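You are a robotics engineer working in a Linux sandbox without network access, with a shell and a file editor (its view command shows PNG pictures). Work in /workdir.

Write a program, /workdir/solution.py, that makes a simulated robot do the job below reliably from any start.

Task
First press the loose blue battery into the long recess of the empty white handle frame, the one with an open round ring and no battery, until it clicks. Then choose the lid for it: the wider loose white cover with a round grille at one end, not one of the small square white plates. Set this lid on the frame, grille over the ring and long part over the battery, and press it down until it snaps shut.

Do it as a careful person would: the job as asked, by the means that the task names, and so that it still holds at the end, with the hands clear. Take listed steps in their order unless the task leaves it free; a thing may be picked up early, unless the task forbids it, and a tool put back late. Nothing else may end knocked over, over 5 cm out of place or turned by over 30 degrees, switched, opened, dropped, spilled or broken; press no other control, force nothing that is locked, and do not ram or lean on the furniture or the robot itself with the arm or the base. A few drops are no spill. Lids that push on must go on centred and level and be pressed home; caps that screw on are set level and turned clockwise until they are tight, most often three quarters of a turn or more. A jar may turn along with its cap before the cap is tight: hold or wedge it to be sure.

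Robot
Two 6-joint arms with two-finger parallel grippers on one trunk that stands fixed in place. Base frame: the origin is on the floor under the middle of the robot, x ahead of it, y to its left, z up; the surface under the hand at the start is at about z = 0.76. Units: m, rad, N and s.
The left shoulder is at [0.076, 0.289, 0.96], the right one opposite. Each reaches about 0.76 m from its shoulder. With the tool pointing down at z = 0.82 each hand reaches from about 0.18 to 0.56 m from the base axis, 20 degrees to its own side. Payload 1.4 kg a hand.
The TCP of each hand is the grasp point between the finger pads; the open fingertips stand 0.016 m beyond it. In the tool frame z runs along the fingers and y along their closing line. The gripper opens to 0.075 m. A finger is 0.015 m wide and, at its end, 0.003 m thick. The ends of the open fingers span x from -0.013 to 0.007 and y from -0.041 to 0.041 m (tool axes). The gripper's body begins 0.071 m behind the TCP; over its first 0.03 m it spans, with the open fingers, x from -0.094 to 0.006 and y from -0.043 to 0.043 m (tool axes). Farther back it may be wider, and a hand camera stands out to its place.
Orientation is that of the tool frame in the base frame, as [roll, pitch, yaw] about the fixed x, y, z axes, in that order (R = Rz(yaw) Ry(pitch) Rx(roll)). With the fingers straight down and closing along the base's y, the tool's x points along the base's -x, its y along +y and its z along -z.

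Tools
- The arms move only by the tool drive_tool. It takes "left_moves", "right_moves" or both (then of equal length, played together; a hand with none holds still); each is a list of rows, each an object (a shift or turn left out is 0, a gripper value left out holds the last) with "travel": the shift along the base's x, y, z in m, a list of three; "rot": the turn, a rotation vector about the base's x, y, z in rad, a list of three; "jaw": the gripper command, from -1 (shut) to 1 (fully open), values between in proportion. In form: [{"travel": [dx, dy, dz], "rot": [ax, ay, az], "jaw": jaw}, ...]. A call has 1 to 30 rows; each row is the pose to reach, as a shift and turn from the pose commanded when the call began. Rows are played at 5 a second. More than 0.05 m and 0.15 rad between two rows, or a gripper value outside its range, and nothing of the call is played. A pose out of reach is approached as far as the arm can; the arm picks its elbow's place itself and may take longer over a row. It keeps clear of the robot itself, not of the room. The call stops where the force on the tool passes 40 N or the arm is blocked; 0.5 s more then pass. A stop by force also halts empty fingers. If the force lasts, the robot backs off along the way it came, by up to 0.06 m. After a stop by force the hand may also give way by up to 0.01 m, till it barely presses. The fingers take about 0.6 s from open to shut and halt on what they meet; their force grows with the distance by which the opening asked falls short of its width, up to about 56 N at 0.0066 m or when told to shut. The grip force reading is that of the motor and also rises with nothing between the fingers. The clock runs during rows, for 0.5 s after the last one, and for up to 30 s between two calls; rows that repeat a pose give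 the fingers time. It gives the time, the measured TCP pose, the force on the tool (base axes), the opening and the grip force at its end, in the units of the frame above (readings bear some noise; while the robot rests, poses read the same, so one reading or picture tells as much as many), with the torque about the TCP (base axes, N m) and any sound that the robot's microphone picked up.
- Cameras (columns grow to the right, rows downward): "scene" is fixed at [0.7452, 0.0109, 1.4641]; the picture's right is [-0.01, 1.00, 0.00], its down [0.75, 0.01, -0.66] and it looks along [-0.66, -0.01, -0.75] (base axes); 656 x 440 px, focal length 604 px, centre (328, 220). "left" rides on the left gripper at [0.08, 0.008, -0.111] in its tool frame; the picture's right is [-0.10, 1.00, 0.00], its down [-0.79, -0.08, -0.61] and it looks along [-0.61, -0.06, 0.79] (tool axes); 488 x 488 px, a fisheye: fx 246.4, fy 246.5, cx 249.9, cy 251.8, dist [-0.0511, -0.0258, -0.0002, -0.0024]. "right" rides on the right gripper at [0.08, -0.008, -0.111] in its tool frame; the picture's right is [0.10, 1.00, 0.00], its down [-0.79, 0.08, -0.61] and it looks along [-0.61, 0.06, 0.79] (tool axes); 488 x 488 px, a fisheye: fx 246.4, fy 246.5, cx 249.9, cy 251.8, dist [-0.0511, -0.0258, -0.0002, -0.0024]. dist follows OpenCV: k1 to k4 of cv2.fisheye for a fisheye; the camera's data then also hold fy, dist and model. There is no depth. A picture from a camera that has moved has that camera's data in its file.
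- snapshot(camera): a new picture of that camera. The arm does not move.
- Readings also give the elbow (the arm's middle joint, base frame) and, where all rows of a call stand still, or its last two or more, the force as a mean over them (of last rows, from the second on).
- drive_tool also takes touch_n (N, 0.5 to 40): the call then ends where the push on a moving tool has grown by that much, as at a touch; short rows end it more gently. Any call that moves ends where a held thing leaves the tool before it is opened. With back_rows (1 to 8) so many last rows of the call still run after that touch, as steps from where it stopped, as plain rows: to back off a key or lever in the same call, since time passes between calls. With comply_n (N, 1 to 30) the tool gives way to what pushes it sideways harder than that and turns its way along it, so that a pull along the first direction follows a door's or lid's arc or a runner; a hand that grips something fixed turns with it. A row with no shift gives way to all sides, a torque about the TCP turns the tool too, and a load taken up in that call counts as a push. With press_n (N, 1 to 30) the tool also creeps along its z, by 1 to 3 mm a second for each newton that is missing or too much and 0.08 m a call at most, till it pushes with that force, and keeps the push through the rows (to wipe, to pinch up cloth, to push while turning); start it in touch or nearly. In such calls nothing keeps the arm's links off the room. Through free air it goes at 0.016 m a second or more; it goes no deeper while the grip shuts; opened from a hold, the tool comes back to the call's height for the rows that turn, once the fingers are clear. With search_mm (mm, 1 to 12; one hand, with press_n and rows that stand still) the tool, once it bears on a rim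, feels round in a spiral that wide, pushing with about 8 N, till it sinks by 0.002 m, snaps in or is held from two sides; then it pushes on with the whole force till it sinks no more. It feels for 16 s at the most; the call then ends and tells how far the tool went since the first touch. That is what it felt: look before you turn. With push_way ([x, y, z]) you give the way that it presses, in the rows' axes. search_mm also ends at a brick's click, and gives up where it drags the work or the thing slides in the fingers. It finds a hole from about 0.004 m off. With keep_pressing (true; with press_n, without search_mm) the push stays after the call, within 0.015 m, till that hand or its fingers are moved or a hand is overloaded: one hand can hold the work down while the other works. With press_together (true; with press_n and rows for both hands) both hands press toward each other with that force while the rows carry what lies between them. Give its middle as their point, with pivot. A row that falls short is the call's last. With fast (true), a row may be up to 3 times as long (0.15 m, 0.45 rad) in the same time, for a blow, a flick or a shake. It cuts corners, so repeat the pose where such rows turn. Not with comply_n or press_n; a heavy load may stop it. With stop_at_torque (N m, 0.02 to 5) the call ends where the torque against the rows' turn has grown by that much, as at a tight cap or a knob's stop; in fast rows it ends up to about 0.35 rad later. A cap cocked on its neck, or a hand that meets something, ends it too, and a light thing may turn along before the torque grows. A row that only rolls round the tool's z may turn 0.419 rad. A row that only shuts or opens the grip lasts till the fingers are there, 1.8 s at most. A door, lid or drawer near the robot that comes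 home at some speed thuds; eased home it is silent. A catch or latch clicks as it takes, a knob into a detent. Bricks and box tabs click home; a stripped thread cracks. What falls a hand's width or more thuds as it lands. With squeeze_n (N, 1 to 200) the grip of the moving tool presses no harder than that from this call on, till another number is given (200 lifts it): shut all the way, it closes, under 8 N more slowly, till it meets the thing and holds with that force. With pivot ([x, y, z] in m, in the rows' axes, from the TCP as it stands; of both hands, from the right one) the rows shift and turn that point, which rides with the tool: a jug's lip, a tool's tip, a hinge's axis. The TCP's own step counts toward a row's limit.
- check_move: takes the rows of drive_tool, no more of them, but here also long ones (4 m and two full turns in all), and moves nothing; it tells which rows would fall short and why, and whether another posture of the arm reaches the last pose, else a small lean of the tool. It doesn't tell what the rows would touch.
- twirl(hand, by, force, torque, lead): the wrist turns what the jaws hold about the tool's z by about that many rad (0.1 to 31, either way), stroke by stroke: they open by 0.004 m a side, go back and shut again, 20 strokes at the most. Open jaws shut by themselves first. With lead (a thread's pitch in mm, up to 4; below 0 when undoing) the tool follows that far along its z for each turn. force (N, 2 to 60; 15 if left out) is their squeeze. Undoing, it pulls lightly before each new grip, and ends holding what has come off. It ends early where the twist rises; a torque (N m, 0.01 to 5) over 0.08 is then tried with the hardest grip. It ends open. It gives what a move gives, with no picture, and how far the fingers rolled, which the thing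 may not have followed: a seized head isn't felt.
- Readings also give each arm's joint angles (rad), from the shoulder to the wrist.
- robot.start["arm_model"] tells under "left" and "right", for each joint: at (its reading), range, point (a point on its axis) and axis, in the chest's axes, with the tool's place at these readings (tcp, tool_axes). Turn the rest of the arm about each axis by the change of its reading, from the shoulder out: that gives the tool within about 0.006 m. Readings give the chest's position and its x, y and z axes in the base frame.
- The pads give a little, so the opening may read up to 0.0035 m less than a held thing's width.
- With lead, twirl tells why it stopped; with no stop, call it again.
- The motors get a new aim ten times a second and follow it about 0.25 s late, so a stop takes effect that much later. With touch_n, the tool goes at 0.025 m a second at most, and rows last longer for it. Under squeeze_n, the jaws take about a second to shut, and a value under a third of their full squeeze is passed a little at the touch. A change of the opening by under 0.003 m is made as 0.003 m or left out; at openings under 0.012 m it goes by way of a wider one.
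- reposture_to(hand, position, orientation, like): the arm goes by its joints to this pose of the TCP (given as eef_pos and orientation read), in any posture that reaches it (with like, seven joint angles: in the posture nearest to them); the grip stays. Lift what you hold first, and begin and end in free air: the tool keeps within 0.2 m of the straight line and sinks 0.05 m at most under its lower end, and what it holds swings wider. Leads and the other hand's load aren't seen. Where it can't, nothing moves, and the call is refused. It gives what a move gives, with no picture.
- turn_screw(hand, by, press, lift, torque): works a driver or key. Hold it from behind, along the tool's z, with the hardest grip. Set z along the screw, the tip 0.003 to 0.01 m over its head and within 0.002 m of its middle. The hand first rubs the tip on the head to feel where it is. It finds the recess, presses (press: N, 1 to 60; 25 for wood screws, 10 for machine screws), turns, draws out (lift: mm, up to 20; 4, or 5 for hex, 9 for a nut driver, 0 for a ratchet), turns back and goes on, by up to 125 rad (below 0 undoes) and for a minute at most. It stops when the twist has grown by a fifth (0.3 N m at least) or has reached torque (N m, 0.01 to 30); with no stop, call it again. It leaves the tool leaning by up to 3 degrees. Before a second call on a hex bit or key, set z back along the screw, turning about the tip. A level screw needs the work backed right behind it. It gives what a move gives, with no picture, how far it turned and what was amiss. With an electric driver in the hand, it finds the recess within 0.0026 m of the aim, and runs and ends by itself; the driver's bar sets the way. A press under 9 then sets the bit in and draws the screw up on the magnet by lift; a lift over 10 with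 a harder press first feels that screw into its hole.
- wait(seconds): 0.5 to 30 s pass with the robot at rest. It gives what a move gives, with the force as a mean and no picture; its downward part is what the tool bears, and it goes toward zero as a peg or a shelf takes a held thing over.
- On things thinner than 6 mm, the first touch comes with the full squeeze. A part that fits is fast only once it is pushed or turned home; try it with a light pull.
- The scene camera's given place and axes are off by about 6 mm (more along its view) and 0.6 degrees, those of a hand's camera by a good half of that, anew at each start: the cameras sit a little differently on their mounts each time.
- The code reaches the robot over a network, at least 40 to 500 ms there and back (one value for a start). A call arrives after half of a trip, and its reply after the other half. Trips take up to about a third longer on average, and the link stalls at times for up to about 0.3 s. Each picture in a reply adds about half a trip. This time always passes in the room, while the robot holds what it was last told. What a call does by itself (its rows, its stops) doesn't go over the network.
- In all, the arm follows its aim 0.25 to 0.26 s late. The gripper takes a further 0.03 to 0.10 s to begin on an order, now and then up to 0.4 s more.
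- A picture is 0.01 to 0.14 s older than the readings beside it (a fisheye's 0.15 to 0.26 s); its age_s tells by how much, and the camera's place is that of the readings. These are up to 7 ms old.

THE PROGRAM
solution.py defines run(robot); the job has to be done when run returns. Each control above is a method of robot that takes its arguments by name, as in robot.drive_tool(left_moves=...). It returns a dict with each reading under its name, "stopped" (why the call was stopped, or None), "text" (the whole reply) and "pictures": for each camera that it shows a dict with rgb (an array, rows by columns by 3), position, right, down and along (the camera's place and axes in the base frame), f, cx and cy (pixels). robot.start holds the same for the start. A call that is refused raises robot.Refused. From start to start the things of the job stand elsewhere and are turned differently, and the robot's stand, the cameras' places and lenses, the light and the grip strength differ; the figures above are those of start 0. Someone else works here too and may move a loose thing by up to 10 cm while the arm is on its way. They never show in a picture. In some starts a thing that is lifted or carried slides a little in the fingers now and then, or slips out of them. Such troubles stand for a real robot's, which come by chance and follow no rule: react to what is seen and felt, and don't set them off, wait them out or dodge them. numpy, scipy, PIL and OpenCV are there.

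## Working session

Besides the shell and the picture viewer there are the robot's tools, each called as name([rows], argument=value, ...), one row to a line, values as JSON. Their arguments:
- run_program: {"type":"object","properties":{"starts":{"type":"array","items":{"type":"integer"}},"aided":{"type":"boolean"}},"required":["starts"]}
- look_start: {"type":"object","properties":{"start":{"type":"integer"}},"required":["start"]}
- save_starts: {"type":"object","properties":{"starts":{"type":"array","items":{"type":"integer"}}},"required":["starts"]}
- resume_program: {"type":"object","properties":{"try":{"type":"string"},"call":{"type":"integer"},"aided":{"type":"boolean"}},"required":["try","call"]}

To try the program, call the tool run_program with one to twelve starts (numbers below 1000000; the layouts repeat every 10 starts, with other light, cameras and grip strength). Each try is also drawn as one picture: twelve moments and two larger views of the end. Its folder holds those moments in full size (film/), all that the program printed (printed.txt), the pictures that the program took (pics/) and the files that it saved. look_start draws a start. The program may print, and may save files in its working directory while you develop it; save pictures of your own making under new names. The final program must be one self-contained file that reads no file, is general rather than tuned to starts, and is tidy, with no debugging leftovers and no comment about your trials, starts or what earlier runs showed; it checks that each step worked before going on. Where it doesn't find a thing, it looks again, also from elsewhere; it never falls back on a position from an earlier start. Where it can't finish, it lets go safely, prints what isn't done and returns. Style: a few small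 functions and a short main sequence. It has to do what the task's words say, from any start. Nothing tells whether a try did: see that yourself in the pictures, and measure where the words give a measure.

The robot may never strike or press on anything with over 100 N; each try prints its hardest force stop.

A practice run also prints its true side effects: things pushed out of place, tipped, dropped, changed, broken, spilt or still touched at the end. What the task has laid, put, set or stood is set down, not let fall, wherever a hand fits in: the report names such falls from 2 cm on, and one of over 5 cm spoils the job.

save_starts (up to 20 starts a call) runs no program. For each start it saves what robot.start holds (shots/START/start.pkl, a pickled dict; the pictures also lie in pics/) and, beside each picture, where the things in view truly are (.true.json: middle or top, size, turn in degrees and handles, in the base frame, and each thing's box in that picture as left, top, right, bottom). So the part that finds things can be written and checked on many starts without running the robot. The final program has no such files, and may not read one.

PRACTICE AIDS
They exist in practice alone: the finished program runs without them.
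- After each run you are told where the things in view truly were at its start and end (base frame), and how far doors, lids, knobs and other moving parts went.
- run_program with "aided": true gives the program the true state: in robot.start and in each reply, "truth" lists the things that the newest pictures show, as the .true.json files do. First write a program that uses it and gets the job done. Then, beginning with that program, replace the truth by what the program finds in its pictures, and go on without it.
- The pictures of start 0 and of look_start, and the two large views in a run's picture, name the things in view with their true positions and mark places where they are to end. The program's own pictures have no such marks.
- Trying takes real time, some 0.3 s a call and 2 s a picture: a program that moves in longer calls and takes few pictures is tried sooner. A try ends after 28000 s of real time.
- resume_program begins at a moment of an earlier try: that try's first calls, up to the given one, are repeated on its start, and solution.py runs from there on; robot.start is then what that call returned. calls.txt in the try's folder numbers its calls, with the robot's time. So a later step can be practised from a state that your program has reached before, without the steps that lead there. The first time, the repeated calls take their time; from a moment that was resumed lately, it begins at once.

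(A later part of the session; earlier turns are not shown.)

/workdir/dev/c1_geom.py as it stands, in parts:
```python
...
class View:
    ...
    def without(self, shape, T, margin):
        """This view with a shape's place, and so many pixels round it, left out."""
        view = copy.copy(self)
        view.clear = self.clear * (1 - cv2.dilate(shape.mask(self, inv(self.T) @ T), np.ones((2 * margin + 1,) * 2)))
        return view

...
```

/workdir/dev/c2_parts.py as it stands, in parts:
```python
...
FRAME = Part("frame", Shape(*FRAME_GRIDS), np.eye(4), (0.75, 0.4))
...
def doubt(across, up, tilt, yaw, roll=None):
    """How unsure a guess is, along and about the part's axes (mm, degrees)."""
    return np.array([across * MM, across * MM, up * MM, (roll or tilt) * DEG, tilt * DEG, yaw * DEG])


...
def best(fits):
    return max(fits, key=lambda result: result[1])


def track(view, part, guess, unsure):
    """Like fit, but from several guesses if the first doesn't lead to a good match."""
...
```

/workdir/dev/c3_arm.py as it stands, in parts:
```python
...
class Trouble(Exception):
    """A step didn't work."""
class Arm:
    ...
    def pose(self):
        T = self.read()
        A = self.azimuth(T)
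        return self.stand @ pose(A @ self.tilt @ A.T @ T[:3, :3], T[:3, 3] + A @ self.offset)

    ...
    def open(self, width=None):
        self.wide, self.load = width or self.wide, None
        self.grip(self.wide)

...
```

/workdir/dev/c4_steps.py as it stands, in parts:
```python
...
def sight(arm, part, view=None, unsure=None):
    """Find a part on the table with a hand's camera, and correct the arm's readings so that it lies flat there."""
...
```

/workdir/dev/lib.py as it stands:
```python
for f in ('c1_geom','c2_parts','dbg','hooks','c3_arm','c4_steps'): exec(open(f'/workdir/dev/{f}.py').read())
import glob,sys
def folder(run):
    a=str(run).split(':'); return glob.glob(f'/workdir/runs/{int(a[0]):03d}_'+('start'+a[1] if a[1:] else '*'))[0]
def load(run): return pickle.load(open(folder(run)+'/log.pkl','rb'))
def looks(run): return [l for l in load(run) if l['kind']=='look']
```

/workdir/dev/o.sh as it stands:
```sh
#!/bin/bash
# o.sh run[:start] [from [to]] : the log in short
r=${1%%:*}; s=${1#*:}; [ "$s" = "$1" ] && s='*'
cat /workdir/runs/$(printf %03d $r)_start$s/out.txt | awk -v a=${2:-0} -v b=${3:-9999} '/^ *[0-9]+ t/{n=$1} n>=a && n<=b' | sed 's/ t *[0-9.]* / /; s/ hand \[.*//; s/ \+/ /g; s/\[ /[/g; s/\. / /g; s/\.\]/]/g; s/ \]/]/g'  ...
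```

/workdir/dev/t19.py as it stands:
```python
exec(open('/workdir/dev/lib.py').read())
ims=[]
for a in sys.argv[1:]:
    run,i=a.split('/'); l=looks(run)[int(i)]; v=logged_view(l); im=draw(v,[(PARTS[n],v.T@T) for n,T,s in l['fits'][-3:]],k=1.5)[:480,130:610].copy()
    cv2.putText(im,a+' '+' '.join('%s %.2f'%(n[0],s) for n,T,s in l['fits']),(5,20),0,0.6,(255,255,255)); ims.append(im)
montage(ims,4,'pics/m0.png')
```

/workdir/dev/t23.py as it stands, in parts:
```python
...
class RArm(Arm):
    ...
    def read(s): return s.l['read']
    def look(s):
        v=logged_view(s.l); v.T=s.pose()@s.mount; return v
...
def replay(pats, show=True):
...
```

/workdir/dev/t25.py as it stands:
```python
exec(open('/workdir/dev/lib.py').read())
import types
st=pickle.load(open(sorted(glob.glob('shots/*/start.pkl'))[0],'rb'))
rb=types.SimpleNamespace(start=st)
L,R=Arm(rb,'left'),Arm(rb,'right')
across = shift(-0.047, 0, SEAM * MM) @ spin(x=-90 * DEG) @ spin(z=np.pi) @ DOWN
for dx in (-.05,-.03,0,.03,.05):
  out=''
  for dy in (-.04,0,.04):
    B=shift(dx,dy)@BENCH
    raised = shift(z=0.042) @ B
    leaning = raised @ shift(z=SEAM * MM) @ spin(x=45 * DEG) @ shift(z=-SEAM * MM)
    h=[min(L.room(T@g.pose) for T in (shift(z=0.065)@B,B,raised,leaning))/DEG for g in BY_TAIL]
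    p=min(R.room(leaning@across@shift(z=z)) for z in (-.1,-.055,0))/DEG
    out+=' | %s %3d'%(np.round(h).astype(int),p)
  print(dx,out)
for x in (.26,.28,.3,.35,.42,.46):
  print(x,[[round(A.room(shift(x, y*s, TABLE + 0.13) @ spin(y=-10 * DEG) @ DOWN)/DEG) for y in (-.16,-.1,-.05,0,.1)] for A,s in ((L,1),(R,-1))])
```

```bash
cd /workdir; python3 dev/t25.py; dev/o.sh 68:57 | grep -B22 -A45 "doesn't reach" | cut -c1-130
```

```text
-0.05  | [19 25 25]  25 | [25 25 25]  25 | [25 25 25]  25
-0.03  | [14 25 25]  25 | [22 25 25]  25 | [25 25 25]  25
0  | [-57  21  25]  25 | [15 25 25]  25 | [22 25 25]  25
0.03  | [-57  10  25]  25 | [-57  22  25]  25 | [14 25 25]  25
0.05  | [-57 -57  23]  25 | [-57  16  25]  25 | [ 6 25 25]  25
0.26 [[3, 21, 25, 25, 25], [3, 21, 25, 25, 25]]
0.28 [[-57, 20, 25, 25, 25], [-57, 20, 25, 25, 25]]
0.3 [[-57, 18, 25, 25, 25], [-57, 18, 25, 25, 25]]
0.35 [[-57, 9, 22, 25, 25], [-57, 9, 22, 25, 25]]
0.42 [[-57, -57, 5, 20, 25], [-57, -57, 5, 20, 25]]
0.46 [[-57, -57, -57, 8, 25], [-57, -57, -57, 8, 25]]
 see frame l0.83 l0.74 l0.63 f0.87 #25 fix [0.0 -0.0 0.0 mm | -0.0 -0.0 -0.0 deg] moved [-1.8 -0] 0.2
 rel [9.4 -0.3 33.1 mm | -0.6 17.8 -0.1 deg]
 88 r p[273 -15 827] off[1 1 4] F[0 0 2] w54.6 F[302 -2] -178 r[-31.3 6.3 61] y0 t18 z11 
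 see frame l0.78 l0.74 l0.68 f0.94 #26 fix [0.0 -0.0 0.0 mm | -0.0 -0.0 -0.0 deg] moved [-0.1 -0.2] 0.1
 rel [10.6 -0.4 25.8 mm | -0.0 17.7 -0.1 deg]
 90 r p[273 -16 820] off[1 3 4] F[0 0 2] w54.6 F[301 0] -178 r[-32.2 8.3 54] y0 t18 z4 
 91 r p[283 -16 819] off[-2 -0 2] F[-1 -1 -0] w58.8 F[301 0] -178 r[-40.2 7.6 53] y0 t19 z3 
 92 r p[289 -17 819] off[-3 0 2] F[-2 -2 1] w58.9 F[301 0] -178 r[-46.2 8.8 53] y0 t19 z3 
 93 r p[293 -17 816] off[-2 -1 3] F[-2 -4 -0] w58.9 F[301 0] -178 r[-50.2 10 44] y1 t13 z1 
 94 r p[298 -17 814] off[-1 -0 3] F[-3 -2 1] w58.9 F[301 0] -178 r[-54.2 9.1 34] y2 t8 z0 
 95 r p[300 -16 814] off[0 1 4] F[-2 -2 1] w58.9 F[301 0] -178 r[-55.2 9.1 31] y2 t6 z1 
 96 r p[300 -16 813] off[0 0 3] F[-2 -2 1] w74.9 F[301 0] -178 r[-56.3 7.2 25] y3 t4 z-3 
 97 r p[298 -15 855] off[-1 -3 -8] F[2 3 -2] w74.9 F[301 0] -178 r[-56.3 7.2 25] y3 t4 z-3 
 98 r p[270 -360 949] off[-0 -0 -1] F[-2 1 -2] w74.9 F[301 0] -178 r[-56.3 7.2 25] y3 t4 z-3 
 plan left cost -22 [-112.0 -0.0 19.5 mm | 0.0 0.0 180.0 deg]
100 r p[270 -360 949] off[-0 -0 -1] F[-1 1 -2] w74.9 F[301 0] -178 r[-56.3 7.2 25] y3 t4 z-3 
101 l p[270 362 949] off[-0 2 -1] F[2 0 1] w59.9 F[301 0] -178 r[-56.3 7.2 25] y3 t4 z-3 
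102 l p[405 -8 846] off[-2 -0 1] F[-6 6 0] w59.9 F[301 0] -178 r[-56.3 7.2 25] y3 t4 z-3
 see covered frame c0.57 #27 fix [-1.8 1.0 7.7 mm | 2.3 4.5 -0.1 deg] moved [7.5 6.1] 4.3
104 l p[412 7 807] off[-1 -1 3] F[-6 5 1] w59.9 F[301 0] -178 r[-56.3 7.2 25] y3 t4 z-3
 see covered frame c0.70 #28 fix [-2.8 0.9 23.6 mm | 2.1 7.6 -0.2 deg] moved [-8.2 5.3] -1.6
106 l p[411 8 830] off[-2 0 -3] F[-2 2 -1] w59.9 F[301 0] -178 r[-56.3 7.2 25] y3 t4 z-3
Trouble: the left hand doesn't reach [0.406 0.009 0.844].
107 l p[411 8 830] off[-1 0 -3] F[-2 1 -0] w59.9 F[301 0] -178 r[-56.3 7.2 25] y3 t4 z-3
108 l p[268 360 947] off[-2 -0 -3] F[-0 -1 -2] w59.9 F[301 0] -178 r[-56.3 7.2 25] y3 t4 z-3 
 find lid on the frame [(0.81, 0.9), (0.3, 0.53), (0.24, 0.51)] [0.303 -0.008]
 plan right cost -25 [0.0 -0.0 35.0 mm | 0.0 0.0 150.0 deg]
112 r p[273 -368 946] off[1 -0 -0] F[-0 0 -0] w74.9 F[301 0] -178 r[-56.3 7.2 25] y3 t4 z-3 
113 r p[301 -9 879] off[-2 -0 3] F[-5 -4 -1] w74.9 F[301 0] -178 r[-56.3 7.2 25] y3 t4 z-3 
 see lid on the frame l0.55 #29 fix [-0.3 0.3 19.1 mm | 1.0 0.9 -0.0 deg] moved [-9.7 5.9] -1.0
115 r p[292 -1 840] off[1 1 5] F[1 -0 2] w74.9 F[301 0] -178 r[-56.3 7.2 25] y3 t4 z-3
 see lid on the frame l0.58 #30 fix [-0.3 0.0 -0.5 mm | 0.1 0.9 -0.0 deg] moved [-1.5 1.8] -0.3
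117 r p[292 -1 812] off[1 2 5] F[-1 0 1] w74.9 F[301 0] -178 r[-56.3 7.2 25] y3 t4 z-3
 see lid on the frame l0.54 #31 fix [-0.3 -0.1 -3.4 mm | -0.4 1.2 0.0 deg] moved [2.4 -0.9] -0.4
119 r p[289 -3 813] off[-1 0 3] F[-2 -2 1] w0.0 F[302 1] 180 r[-54.5 30 25] y-13 t5 z-3
Trouble: the fingers didn't close on the lid on the frame.
120 r p[291 -2 813] off[0 2 3] F[0 1 1] w75.0 F[301 0] -179 r[-50.1 22 27] y-1 t5 z0
121 r p[290 -3 856] off[-0 -1 -6] F[-4 -3 -2] w75.0 F[301 0] -179 r[-50.1 22 27] y-1 t5 z0
122 r p[269 -359 946] off[-1 1 -4] F[-2 1 -2] w75.0 F[301 0] -179 r[-50.1 22 27] y-1 t5 z0
 find lid on the frame [(0.19, 0.49), (0.16, 0.54), (0.5, 0.58)] [0.297 -0.021]
 plan right cost -25 [0.0 -0.0 35.0 mm | 0.0 0.0 180.0 deg]
126 r p[269 -362 961] off[-1 1 -4] F[-1 1 -2] w75.0 F[301 0] -179 r[-50.1 22 27] y-1 t5 z0 
127 r p[297 -20 878] off[-1 1 1] F[-6 -6 -0] w75.0 F[301 0] -179 r[-50.1 22 27] y-1 t5 z0 
 see lid on the frame l0.59 #32 fix [-0.8 0.6 -3.2 mm | 2.1 2.8 -0.0 deg] moved [0.8 -0.9] -1.5
129 r p[297 -23 837] off[0 1 2] F[-2 -1 0] w75.0 F[301 0] -179 r[-50.1 22 27] y-1 t5 z0 
 see lid on the frame l0.63 #33 fix [-0.2 0.7 2.5 mm | 2.4 0.7 -0.0 deg] moved [1.5 1.3] -0.7
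131 r p[299 -22 810] off[2 1 3] F[-0 -1 3] w75.0 F[301 0] -179 r[-50.1 22 27] y-1 t5 z0 
 see lid on the frame l0.62 #34 fix [-0.0 0.2 -0.3 mm | 0.6 0.0 -0.0 deg] moved [0.9 1.9] -0.0
133 r p[299 -21 810] off[2 1 3] F[-1 -1 1] w53.6 F[301 0] -179 r[-52.1 25 25] y-2 t5 z-4 
134 r p[332 -244 844] off[0 1 -2] F[2 1 -1] w53.6 F[301 0] -179 
135 r p[334 -244 821] off[2 1 3] F[-2 1 2] w53.6 F[301 0] -179 
136 r p[332 -244 809] off[4 2 10] F[-2 -0 6] w53.6 F[301 0] -179 
137 r p[331 -245 806] off[3 1 6] F[-1 0 3] w74.6 F[301 0] -179 
138 r p[336 -244 851] off[-0 -0 -5] F[-1 -0 -2] w74.6 F[301 0] -179 
139 r p[271 -359 949] off[1 1 -1] F[3 -1 1] w74.6 F[301 0] -179 
 find frame [(0.97, 0.71), (0.5, 0.41), (0.13, 0.48)] [0.295 0.002]
 find lid [(0.65, 0.19), (0.99, 0.89), (0.36, 0.1)] [0.322 -0.253]
 plan right cost -25 [-0.0 0.0 35.0 mm | 0.0 0.0 -90.0 deg]
142 r p[271 -359 949] off[1 1 -1] F[3 -1 0] w74.6 F[301 0] -179 
143 r p[326 -256 874] off[-0 -3 1] F[-2 -1 0] w74.6 F[301 0] -179 
 see lid l0.98 #35 fix [-0.8 -0.3 -2.4 mm | -0.9 4.2 0.2 deg] moved [2.5 3.9] -1.7
145 r p[325 -250 834] off[-3 -3 1] F[-4 -1 0] w74.6 F[301 0] -179 
 see lid l0.97 #36 fix [-0.0 -0.2 1.4 mm | -0.6 0.2 0.1 deg] moved [-1.4 2.3] -0.2
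147 r p[325 -248 806] off[1 -0 2] F[1 0 2] w74.6 F[301 0] -179 
 see lid l1.00 #37 fix [-0.0 -0.2 -0.2 mm | -0.7 -0.0 0.1 deg] moved [-0.7 0.1] 0.1
149 r p[324 -248 805] off[-0 -0 1] F[-4 -2 2] w54.6 F[301 0] -179 
150 r p[323 -248 841] off[-3 -1 -5] F[1 0 -2] w54.6 F[301 0] -179 
151 r p[274 43 839] off[1 3 -0] F[-1 -1 0] w58.9 F[301 0] -179 r[-32.4 -53.3 75] y0 t17 z29 
```

```bash
cd /workdir; dev/o.sh 68:57 70 89 | cut -c1-130; python3 dev/t19.py 68:57/22 68:57/23 68:57/24 68:57/26
```

```text
 70 l p[269 362 947] off[-1 2 -3] F[1 -0 -2] w9.7 F[302 -2] -178 
 find frame [(0.98, 0.72), (0.51, 0.41), (0.12, 0.48)] [0.295 -0]
 find lid [(0.62, 0.17), (1.0, 0.88), (0.35, 0.1)] [0.329 -0.249]
 plan right cost -25 [-0.0 0.0 35.0 mm | 0.0 0.0 -90.0 deg]
 73 r p[273 -359 950] off[3 1 0] F[2 -1 -1] w75.0 F[302 -2] -178 
 74 r p[331 -251 873] off[-1 -2 0] F[-1 -1 0] w75.0 F[302 -2] -178 
 see lid l0.98 #20 fix [-0.3 0.1 0.5 mm | 0.5 1.3 -0.1 deg] moved [2.8 6.8] -1.4
 76 r p[333 -243 834] off[2 -1 3] F[-2 -1 2] w75.0 F[302 -2] -178 
 see lid l0.96 #21 fix [-0.0 0.1 0.2 mm | 0.4 0.0 -0.0 deg] moved [-1.4 0.5] -0.2
 78 r p[332 -243 808] off[1 -0 5] F[-0 0 2] w75.0 F[302 -2] -178 
 see lid l0.98 #22 fix [0.0 -0.0 -0.1 mm | -0.1 -0.2 0.0 deg] moved [-0.5 0.1] -0.2
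 80 r p[332 -243 806] off[1 0 3] F[0 -0 0] w54.9 F[302 -2] -178 
 81 r p[332 -242 844] off[-2 -0 -3] F[2 1 -2] w54.6 F[302 -2] -178 
 82 r p[271 38 840] off[-3 -1 0] F[-0 -1 -0] w54.6 F[302 -2] -178 r[-31.2 -47.7 75] y0 t17 z29 
 see frame l0.82 l0.70 l0.70 f0.95 #23 fix [0.2 -0.1 -2.0 mm | -0.3 -1.1 -0.0 deg] moved [0.5 -9] -0.0
 rel [12.1 -47.7 50.7 mm | -0.1 16.6 0.0 deg]
 84 r p[274 -11 831] off[-2 1 -4] F[0 -1 -1] w54.6 F[302 -2] -178 r[-31.5 0.3 66] y0 t18 z18 
 see frame l0.87 l0.66 l0.66 f0.87 #24 fix [0.0 -0.0 -0.0 mm | -0.0 -0.0 -0.0 deg] moved [0.9 -0.1] -0.3
 rel [10.4 -7.9 31.3 mm | -4.3 18.1 -0.5 deg]
 86 r p[274 -15 834] off[-1 0 1] F[-1 -4 0] w54.6 F[302 -2] -178 r[-31.3 6.3 68] y0 t18 z18 
 see frame l0.83 l0.74 l0.63 f0.87 #25 fix [0.0 -0.0 0.0 mm | -0.0 -0.0 -0.0 deg] moved [-1.8 -0] 0.2
 rel [9.4 -0.3 33.1 mm | -0.6 17.8 -0.1 deg]
 88 r p[273 -15 827] off[1 1 4] F[0 0 2] w54.6 F[302 -2] -178 r[-31.3 6.3 61] y0 t18 z11 
 see frame l0.78 l0.74 l0.68 f0.94 #26 fix [0.0 -0.0 0.0 mm | -0.0 -0.0 -0.0 deg] moved [-0.1 -0.2] 0.1
 rel [10.6 -0.4 25.8 mm | -0.0 17.7 -0.1 deg]
```

View /workdir/pics/m0.png

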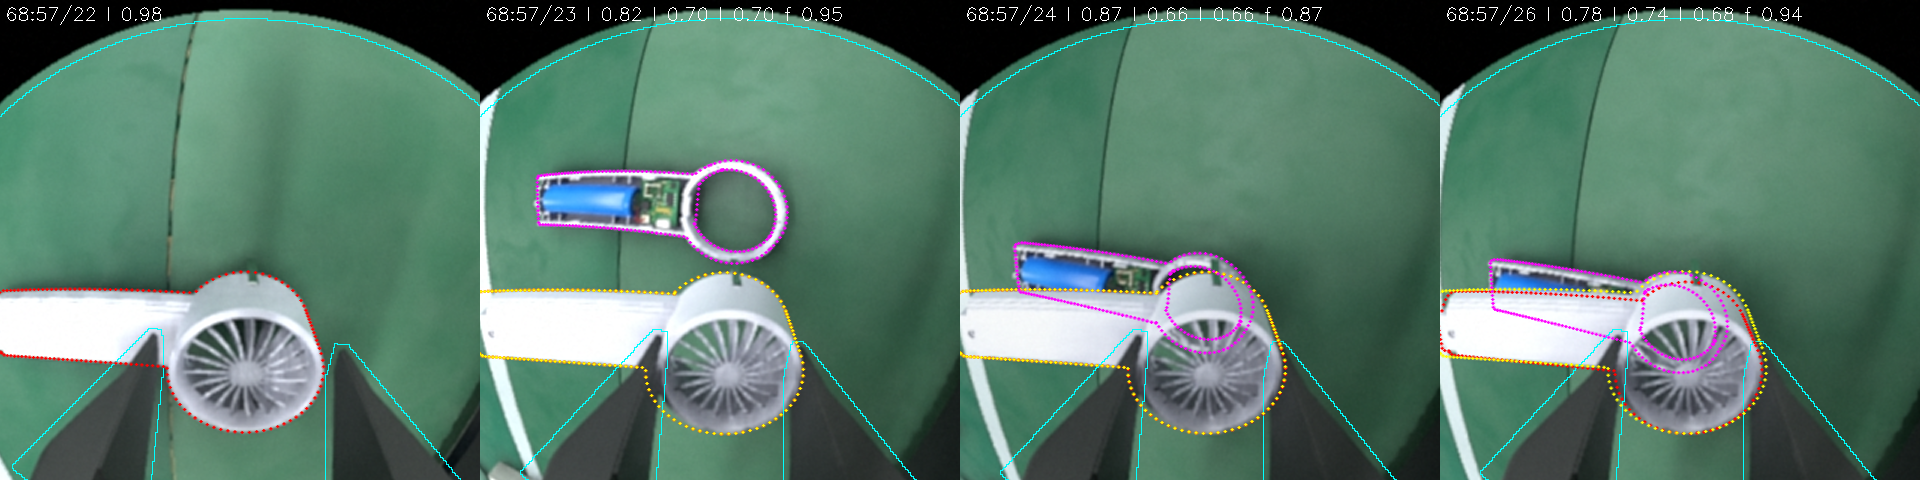

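```bash
cd /workdir; cat dev/t31.py; ls runs | wc -l; df -h /workdir | tail -1
```

```text
import sys
args=sys.argv[1:]; sys.argv=sys.argv[:1]
exec(open('/workdir/dev/t23.py').read())
V=args[0]
def watch(arm, unsure=None):
    view, part, guess = arm.look(), arm.load, arm.pose() @ arm.held
    if unsure is None: arm.taken=arm.held
    apart = view.without(FRAME.shape, FRAME.at, 7)
    taken = arm.pose() @ arm.taken
    opts={'old':[(guess,doubt(8,8,.2,.2),0),(taken,doubt(8,8,.2,.2),0),(guess,doubt(8,8,6,6),.15)],
          'a':[(guess,doubt(.3,.3,.2,.2),0),(taken,doubt(8,8,.2,.2),.08),(guess,doubt(8,8,.2,.2),.08),(guess,doubt(8,8,6,6),.2)],
          'b':[(guess,doubt(.15,.15,.1,.1),0),(taken,doubt(8,8,.2,.2),.1),(guess,doubt(8,8,6,6),.2)],
 'c':[(guess,doubt(.2,.2,.1,.1),0),(guess,doubt(.7,.7,.2,.2,5),.03),(taken,doubt(8,8,.2,.2),.1),(guess,doubt(8,8,6,6),.2)],
 'd':[(guess,doubt(.7,.7,.2,.2,5),0),(taken,doubt(.7,.7,.2,.2,5),0),(guess,doubt(8,8,6,6),.2)]}[V]
    if unsure is None and V in 'ab': opts=[(guess,doubt(8,8,.2,.2),0),(guess,doubt(8,8,6,6),.15)]
    T, share = best((T,s-c) for g,d,c in opts for T,s in [track(apart, part, g, d)])
    if share < 0.45: raise Trouble("no lid")
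    arm.held = inv(arm.pose()) @ T
    sight(arm, FRAME, view.without(part.shape, T, 2), unsure)
    return inv(FRAME.at) @ arm.pose() @ arm.held
again=lambda arm: watch(arm, doubt(15,.4,.2,2))
RArm.stand=np.eye(4)
replay(args[1:])
126
/dev/vda        252G  5.6G   76G   7% /
```

```bash
cd /workdir; cat dev/t23.py; ls runs | tail -60 | tr '\n' ' '
```

```text
exec(open('/workdir/dev/lib.py').read())
import io, contextlib
note=lambda *a,**k:None
shares=lambda:''
class RArm(Arm):
    def __init__(s,d): s.__dict__.update(d); s.load=LID
    def read(s): return s.l['read']
    def look(s):
        v=logged_view(s.l); v.T=s.pose()@s.mount; return v
def episodes(pat):
  for d in sorted(glob.glob('/workdir/runs/'+pat)):
    L=pickle.load(open(d+'/log.pkl','rb')); S=pickle.load(open(d+'/states.pkl','rb')); truth=None; ep=[]; eps=[]
    sts=[]; prev=False
    for n in sorted(S):
        a=[a for a in S[n]['arms'] if a['load']=='lid']
        if a and not prev: sts.append((S[n],a[0]))
        prev=bool(a)
    for l in L:
        if l['kind']=='drive':
            truth=l['reply'].get('truth')
            if l['reply'][l['side']+'_grip_width']>0.07 and ep: eps.append(ep); ep=[]
        elif l['fits'] and l['fits'][0][0]=='lid' and len(l['fits'])>1 and l['fits'][-1][0]=='frame' and truth:
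            F=true_pose(truth,FRAME); t=[t for t in truth if t['name']=='rear shell']
            if F is None or not t: continue
            ep.append((l, apply(inv(F),t[0]['centre'])*1000, t[0]['tilt'], (t[0]['yaw']+90-heading(F)/DEG+90)%180-90))
    sts=[s for s in sts if s[0]['parts']['frame'][0] is not None]
    for ep in eps:
        t0=ep[0][0]
        c=[s for s in sts if s[1]['side']==t0['side'] and norm(gap(s[1]['held'], t0['mount']@t0['fits'][0][1])[:3])<0.008]
        if len(ep)<3 or not c: continue
        s=min(c,key=lambda s:norm(gap(s[0]['parts']['frame'][0], t0['T']@t0['fits'][-1][1])[:2])+norm(gap(s[1]['held'], t0['mount']@t0['fits'][0][1])*[1,1,1,.05,.05,.05]))
        yield d[-11:].replace('_start',':'), s, ep
def replay(pats, show=True):
  E=[]
  for pat in pats:
    for name,(st,a),ep in episodes(pat):
        arm=RArm(a); FRAME.at=st['parts']['frame'][0]; out=''; 
        try:
          for k,(l,c,tilt,yaw) in enumerate(ep):
            arm.l=l
            with contextlib.redirect_stdout(io.StringIO()): rel=watch(arm) if k==0 else again(arm)
            e=apply(rel,np.array([-50.5,0,10.4])*MM)*1000-c; g=gap(np.eye(4),rel)/DEG
            ey=heading(rel)/DEG-yaw; et=np.degrees(np.arccos(rel[2,2]))-tilt
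            e=[e[0], e[1]+50.5*ey*DEG, e[2]-50.5*et*DEG, ey, et]
            out+=' | %2.0f %2.0f %2.0f y%2.0f t%2.0f'%tuple(e)
          E.append(e)
        except Trouble as x: out+=str(x)
        if show: print(name,out)
  E=np.array(E); print('last: mean',E.mean(0).round(1),'sd',E.std(0).round(1),'max',abs(E).max(0).round(1))
again=watch
if __name__=='__main__' and len(sys.argv)>1: replay(sys.argv[1:])
053_start15 053_start17 053_start22 054_start10 054_start11 054_start14 054_start15 055_start12 055_start16 055_start18 055_start19 055_start23 055_start27 056_start12 057_start12 058_start16 059_start18 059_start19 059_start20 059_start24 059_start25 059_start32 060_start18 060_start22 060_start23 060_start31 060_start36 060_start37 060_start39 060_start4 061_start36 062_start36 063_start36 064_start40 064_start41 064_start42 064_start43 064_start44 064_start45 064_start46 064_start47 065_start41 065_start42 065_start48 065_start49 065_start50 065_start51 066_start42 067_start42 067_start48 067_start52 067_start53 067_start54 067_start55 068_start56 068_start57 068_start58 068_start59 068_start60 068_start61 
```

```bash
cd /workdir; cat > dev/t33.py <<'E'
import sys
args=sys.argv[1:]; sys.argv=sys.argv[:1]
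exec(open('/workdir/dev/t23.py').read())
V=args[0]
def watch(arm, unsure=None):
    view, part, guess = arm.look(), arm.load, arm.pose() @ arm.held
    if unsure is None: arm.taken=arm.held
    apart = view.without(FRAME.shape, FRAME.at, 7)
    taken = arm.pose() @ arm.taken
    tight=doubt(.7,.7,.2,.2,5); mid=doubt(1.5,1.5,.7,.7,5)
    opts={'d':[(guess,tight,0),(taken,tight,0),(guess,doubt(8,8,6,6),.2)],
     'e':[(guess,tight,0),(taken,tight,0),(guess,doubt(8,8,6,6),.3)],
     'f':[(guess,mid,0),(taken,mid,0),(guess,doubt(8,8,6,6),.25)],
     'g':[(guess,tight,0),(taken,tight,0),(taken,mid,0.08),(guess,doubt(8,8,6,6),.3)],
     'h':[(guess,tight,0),(taken,tight,0),(guess,doubt(8,8,6,6),.4)],
     }[V]
    T, share = best((T,s-c) for g,d,c in opts for T,s in [track(apart, part, g, d)])
    if share < 0.45: raise Trouble("no lid")
    arm.held = inv(arm.pose()) @ T
    sight(arm, FRAME, view.without(part.shape, T, 2), unsure)
    return inv(FRAME.at) @ arm.pose() @ arm.held
again=lambda arm: watch(arm, doubt(15,.4,.2,2))
RArm.stand=np.eye(4)
replay(args[1:])
E
(python3 dev/t33.py d '05[5-9]*' '06*' > /tmp/d.txt; python3 dev/t33.py f '05[5-9]*' '06*' > /tmp/f.txt; ) 2>&1 | tail -3 & (python3 dev/t33.py e '05[5-9]*' '06*' > /tmp/e.txt; python3 dev/t33.py g '05[5-9]*' '06*' > /tmp/g.txt) 2>&1 | tail -3; wait; tail -n1 /tmp/[defg].txt; paste <(awk -F'|' '{print $1 "|" $NF}' /tmp/d.txt) <(awk -F'|' '{print $NF}' /tmp/e.txt) <(awk -F'|' '{print $NF}' /tmp/f.txt) <(awk -F'|' '{print $NF}' /tmp/g.txt) | cut -c1-130
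```

```text
==> /tmp/d.txt <==
last: mean [-1.5 -0.9 -1.7  0.7 -0. ] sd [1.4 1.7 1.9 1.3 1. ] max [4.8 6.7 9.6 4.8 4.7]

==> /tmp/e.txt <==
last: mean [-1.4 -0.7 -1.5  0.8 -0.1] sd [1.3 1.4 1.5 1.2 1. ] max [4.8 3.9 4.6 4.8 4.7]

==> /tmp/f.txt <==
last: mean [-1.3 -0.7 -1.5  0.8  0. ] sd [1.4 1.5 1.4 1.1 0.6] max [4.  4.6 4.7 4.1 1.6]

==> /tmp/g.txt <==
last: mean [-1.4 -0.5 -1.3  0.9 -0.1] sd [1.3 1.5 1.5 1.1 0.6] max [4.3 4.1 5.3 4.1 2. ]
055:12  | -2 -1 -1 y 2 t-1	 -2 -1 -1 y 2 t-1	 -3 -1 -1 y 1 t-1	 -2 -1 -1 y 2 t-1
055:12  | -2 -1 -1 y 1 t-1	 -2 -1 -1 y 1 t-1	 -2 -1 -1 y 1 t-1	 -2 -1 -1 y 1 t-1
055:12  | -1  0 -2 y 2 t-0	 -1  0 -2 y 2 t-0	 -2  0 -1 y 2 t-1	 -1  0 -2 y 2 t-0
055:12  | -2  0 -1 y 1 t-1	 -2  0 -1 y 1 t-1	 -2  0 -1 y 1 t-1	 -2  0 -1 y 1 t-1
055:16  | -1 -0 -3 y 1 t 0	 -1 -0 -3 y 1 t 0	 -1 -1 -4 y 1 t 0	 -1 -0 -3 y 1 t 0
055:16  | -1 -1 -0 y-0 t-0	 -1 -1 -0 y-0 t-0	 -1 -1 -0 y-0 t-0	 -1 -1 -0 y-0 t-0
055:18  | -1 -1 -2 y 0 t 0	 -1 -1 -2 y 0 t 0	 -1 -1 -1 y 1 t-0	 -1 -0 -1 y 1 t-0
055:18  | -1 -0 -0 y 1 t-1	 -1 -0 -0 y 1 t-1	 -1  0  0 y 1 t-1	 -1 -0 -0 y 1 t-1
055:18  | -2 -1 -2 y 1 t 0	 -2 -1 -2 y 1 t 0	 -2 -1 -2 y 1 t 0	 -2 -1 -2 y 1 t 0
055:19  | -1 -1 -2 y 0 t 1	 -1 -1 -2 y 0 t 1	 -1 -1 -2 y 1 t 1	 -1 -1 -1 y 1 t 0
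055:19  | -1 -6 -6 y-3 t 3	 -1 -0 -1 y 1 t 1	 -1 -1 -1 y-0 t 1	 -1 -1 -1 y 0 t 0
055:23  | -2  0 -2 y 0 t 2	 -2  0 -2 y 0 t 2	 -1 -1  0 y 0 t-0	 -2  0 -2 y 0 t 2
055:27  | -3 -1 -2 y 0 t 0	 -3 -1 -2 y 0 t 0	 -3 -1 -2 y 0 t 0	 -3 -1 -2 y 0 t 0
057:12  | -2 -1  1 y 1 t-1	 -2 -1  1 y 1 t-1	 -2 -1  1 y 1 t-0	 -2 -1  1 y 1 t-1
058:16  | -2 -2 -4 y-0 t 1	 -2 -2 -4 y-0 t 1	 -2 -2 -4 y-0 t 1	 -2 -2 -4 y-0 t 1
059:18  | -1 -2 -5 y-0 t 1	 -1 -2 -5 y-0 t 1	  1 -2 -4 y-0 t 1	 -1 -2 -5 y-0 t 1
059:18  | -3  1 -1 y-1 t 0	 -3  1 -1 y-1 t 0	 -3  2 -2 y 0 t 1	 -3  1 -1 y-1 t 0
059:18  | -1 -1 -2 y 3 t-2	 -1 -1 -2 y 3 t-2	 -0  3  1 y 4 t-1	 -0  3  1 y 4 t-1
059:19  | -0 -1 -0 y-0 t-0	 -0 -1 -0 y-0 t-0	 -0 -1 -1 y-0 t-0	 -0 -1 -0 y-0 t-0
059:20  | -2 -1  1 y-0 t-1	 -2 -1  1 y-0 t-1	 -2 -1  1 y-1 t-1	 -2 -1  1 y-0 t-1
059:24  | -3 -3 -2 y-0 t-0	 -3 -3 -2 y-0 t-0	 -3 -3 -1 y-0 t-0	 -3 -3 -2 y-0 t-0
059:25  | -2 -1 -2 y-0 t 0	 -2 -1 -2 y-0 t 0	 -2 -1 -2 y-0 t 0	 -2 -1 -2 y-0 t 0
059:32  | -1  1 -1 y 2 t 0	 -1  1 -1 y 2 t 0	 -1  1 -1 y 2 t 1	 -1  1 -1 y 2 t 0
060:18  | -5 -3 -3 y 5 t-5	 -5 -3 -3 y 5 t-5	 -4 -3 -5 y 3 t 2	 -4 -4 -5 y 3 t-0
060:18  | -2 -2 -3 y 3 t-0	 -2 -2 -3 y 3 t-0	 -2 -2 -3 y 3 t-0	 -2 -2 -3 y 3 t-0
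060:22  | -2 -3 -3 y 0 t 1	 -2 -3 -3 y 0 t 1	 -2 -3 -3 y 0 t 0	 -2 -3 -3 y 0 t 1
060:23  | -1 -1  1 y 0 t-1	 -1 -1  1 y 0 t-1	 -2 -1  1 y 0 t-1	 -1 -1  1 y 0 t-1
060:31  | -1  0 -1 y 1 t-0	 -1  0 -1 y 1 t-0	 -1  0 -0 y 1 t-0	 -1  0 -1 y 1 t-0
060:36  | -1 -4 -3 y-2 t 2	 -1 -4 -3 y-2 t 2	 -2 -3 -3 y-0 t 1	 -2 -3 -2 y-0 t 0
060:36  | -2  1 -2 y 1 t-0	 -2  1 -2 y 1 t-0	 -2  0 -3 y 1 t 0	 -2  1 -2 y 1 t-0
060:36  | -2 -1 -2 y 1 t-0	 -2 -1 -2 y 1 t-0	 -2 -1 -3 y 1 t 0	 -2 -1 -2 y 1 t-0
060:36  | -2 -2 -3 y 1 t-0	 -2 -2 -3 y 1 t-0	 -2 -1 -2 y 1 t-0	 -2 -1 -2 y 2 t-1
060:37  | -2 -0 -1 y 1 t-0	 -2 -0 -1 y 1 t-0	 -1 -1 -3 y 0 t 1	 -2 -0 -1 y 1 t-0
060:39  | -1 -3 -3 y-0 t 1	 -1 -2 -3 y 0 t 1	 -2 -1 -1 y 1 t-0	 -2 -0 -0 y 2 t-1
/060:4  | -0 -1 -2 y 2 t 1the frame isn't seen	 -0 -1 -2 y 2 t 1the frame isn't seen	  0  0 -2 y 2 t 1the frame isn't seen	 -0 -1 
/060:4  | -1 -2 -4 y 1 t 1	 -1 -2 -4 y 1 t 1	 -1 -2 -3 y 1 t 1	 -1 -2 -4 y 1 t 1
061:36  | -2 -0 -2 y 1 t-1	 -2 -0 -2 y 1 t-1	 -2 -0 -2 y 1 t-1	 -2 -0 -2 y 1 t-1
063:36  | -1 -3 -0 y-2 t 1	 -1 -3 -0 y-2 t 1	 -1 -5 -2 y-2 t 1	 -1 -4 -2 y-2 t 1
064:40  | -1 -1  0 y 0 t-0	 -1 -1  0 y 0 t-0	 -1 -0  0 y 0 t-0	 -1  0  1 y 1 t-1
064:40  | -2  0  2 y-1 t-1	 -2  0  2 y-1 t-1	 -2  0  2 y-1 t-1	 -2  0  2 y-1 t-1
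064:41  | -3 -1 -2 y 1 t-0	 -3 -1 -2 y 1 t-0	 -3 -1 -2 y 1 t-0	 -3 -1 -2 y 1 t-0
064:43  | -0 -1  0 y 0 t-0	 -0 -1  0 y 0 t-0	 -1 -0  1 y 1 t-1	 -0 -1  0 y 0 t-0
064:44  | -3 -2 -3 y 3 t-2	 -3 -2 -3 y 3 t-2	 -1 -1 -1 y 2 t 0	 -2 -1 -2 y 2 t 0
064:45  | -2 -0  0 y 1 t-0	 -2 -0  0 y 1 t-0	 -2 -0  0 y 1 t-0	 -2 -0  0 y 1 t-0
064:46  | -1 -2 -2 y-0 t-0	 -1 -2 -2 y-0 t-0	 -1 -1 -1 y 0 t-0	 -0  0  0 y 1 t-1
064:47  | -2 -1 -2 y 1 t 1	 -2 -1 -2 y 1 t 1	 -2 -0 -2 y 1 t 1	 -2  1 -1 y 2 t 0
065:41  | -2 -1 -2 y 1 t-0	 -2 -1 -2 y 1 t-0	 -2 -2 -3 y 1 t 0	 -2 -1 -2 y 1 t-0
065:48  |  4  3  1 y 2 t 0	  4  3  1 y 2 t 0	  4  2  1 y 2 t 0	  4  3  1 y 2 t 0
065:48  |  3  3  1 y 4 t 1	  3  3  1 y 4 t 1	  3  3  1 y 4 t 1	  3  3  1 y 4 t 1
065:49  | -2 -1 -1 y 1 t-0	 -2 -1 -1 y 1 t-0	 -1 -1 -2 y 1 t 0	 -2 -1 -1 y 1 t-0
065:50  | -2 -1 -2 y 1 t-0	 -2 -1 -2 y 1 t-0	 -2 -2 -3 y 1 t 0	 -2 -1 -2 y 1 t-0
065:51  | -2  0 -2 y 1 t-0	 -2  0 -2 y 1 t-0	 -2  0 -1 y 1 t-0	 -2  0 -1 y 1 t-0
065:51  | -2 -1 -2 y 0 t-0	 -2 -1 -2 y 0 t-0	 -2 -1 -1 y 0 t-0	 -2 -1 -2 y 0 t-0
067:42  | -2 -2 -3 y 1 t 0	 -2 -2 -3 y 1 t 0	 -2 -2 -3 y 1 t 0	 -2 -2 -3 y 1 t 0
067:48  | -1 -0 -1 y 1 t-0	 -1 -0 -1 y 1 t-0	 -1 -0 -1 y 1 t-0	 -1 -0 -1 y 1 t-0
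067:52  | -2 -2 -2 y 0 t-0	 -2 -2 -2 y 0 t-0	 -1 -2 -2 y 0 t 0	 -2 -2 -2 y 0 t-0
067:53  | -0 -2 -3 y-1 t 2	 -0 -2 -3 y-1 t 2	 -0 -3 -3 y-0 t 1	 -0 -3 -3 y-0 t 1
067:53  | -2 -2 -1 y 0 t-1	 -2 -2 -1 y 0 t-1	 -2 -3 -2 y 0 t-1	 -2 -2 -1 y 0 t-1
067:54  | -0 -0 -1 y 1 t 1	 -0 -0 -1 y 1 t 1	 -0 -1 -2 y 0 t 1	 -0 -0 -1 y 1 t 1
067:54  | -3  3 -1 y-1 t-0	 -3  3 -1 y-1 t-0	 -3  3 -2 y-0 t-0	 -3  3 -1 y-1 t-0
067:55  | -2 -0 -2 y 1 t 0	 -2 -0 -2 y 1 t 0	 -1 -0 -2 y 1 t 1	 -2 -0 -2 y 1 t 0
068:56  | -2 -2 -2 y-0 t-0	 -2 -2 -2 y-0 t-0	 -1 -0 -1 y 1 t-1	 -1 -1 -1 y 0 t-0
068:57  | -3 -7 -10 y-0 t-0	 -1 -0 -2 y 2 t 0	 -1 -0 -2 y 1 t-0	 -1  1 -1 y 2 t-0
068:57  | -2 -0 -2 y 1 t 0	 -2 -0 -2 y 1 t 0	 -2 -0 -2 y 1 t 0	 -2 -0 -2 y 1 t 0
068:58  |  4  4  2 y 4 t 1	  4  4  2 y 4 t 1	  4  4  2 y 4 t 1	  4  4  2 y 4 t 1
068:58  |  0 -0 -2 y 0 t 1	 -0  0 -3 y 0 t 1	  0  0 -2 y 0 t 1	 -0  0 -3 y 0 t 1
068:59  | -2 -1 -0 y 1 t-0	 -2 -1 -0 y 1 t-0	 -1 -1 -1 y 1 t-0	 -2 -1 -0 y 1 t-0
068:60  | -2 -0 -4 y 1 t 1	 -2 -0 -4 y 1 t 1	 -2 -1 -4 y 1 t 1	 -2 -0 -4 y 1 t 1
last: mean [-1.5 -0.9 -1.7  0.7 -0. ] sd [1.4 1.7 1.9 1.3 1. ] max [4.8 6.7 9.6 4.8 4.7]|last: mean [-1.5 -0.9 -1.7  0.7 -0. ] sd 
```

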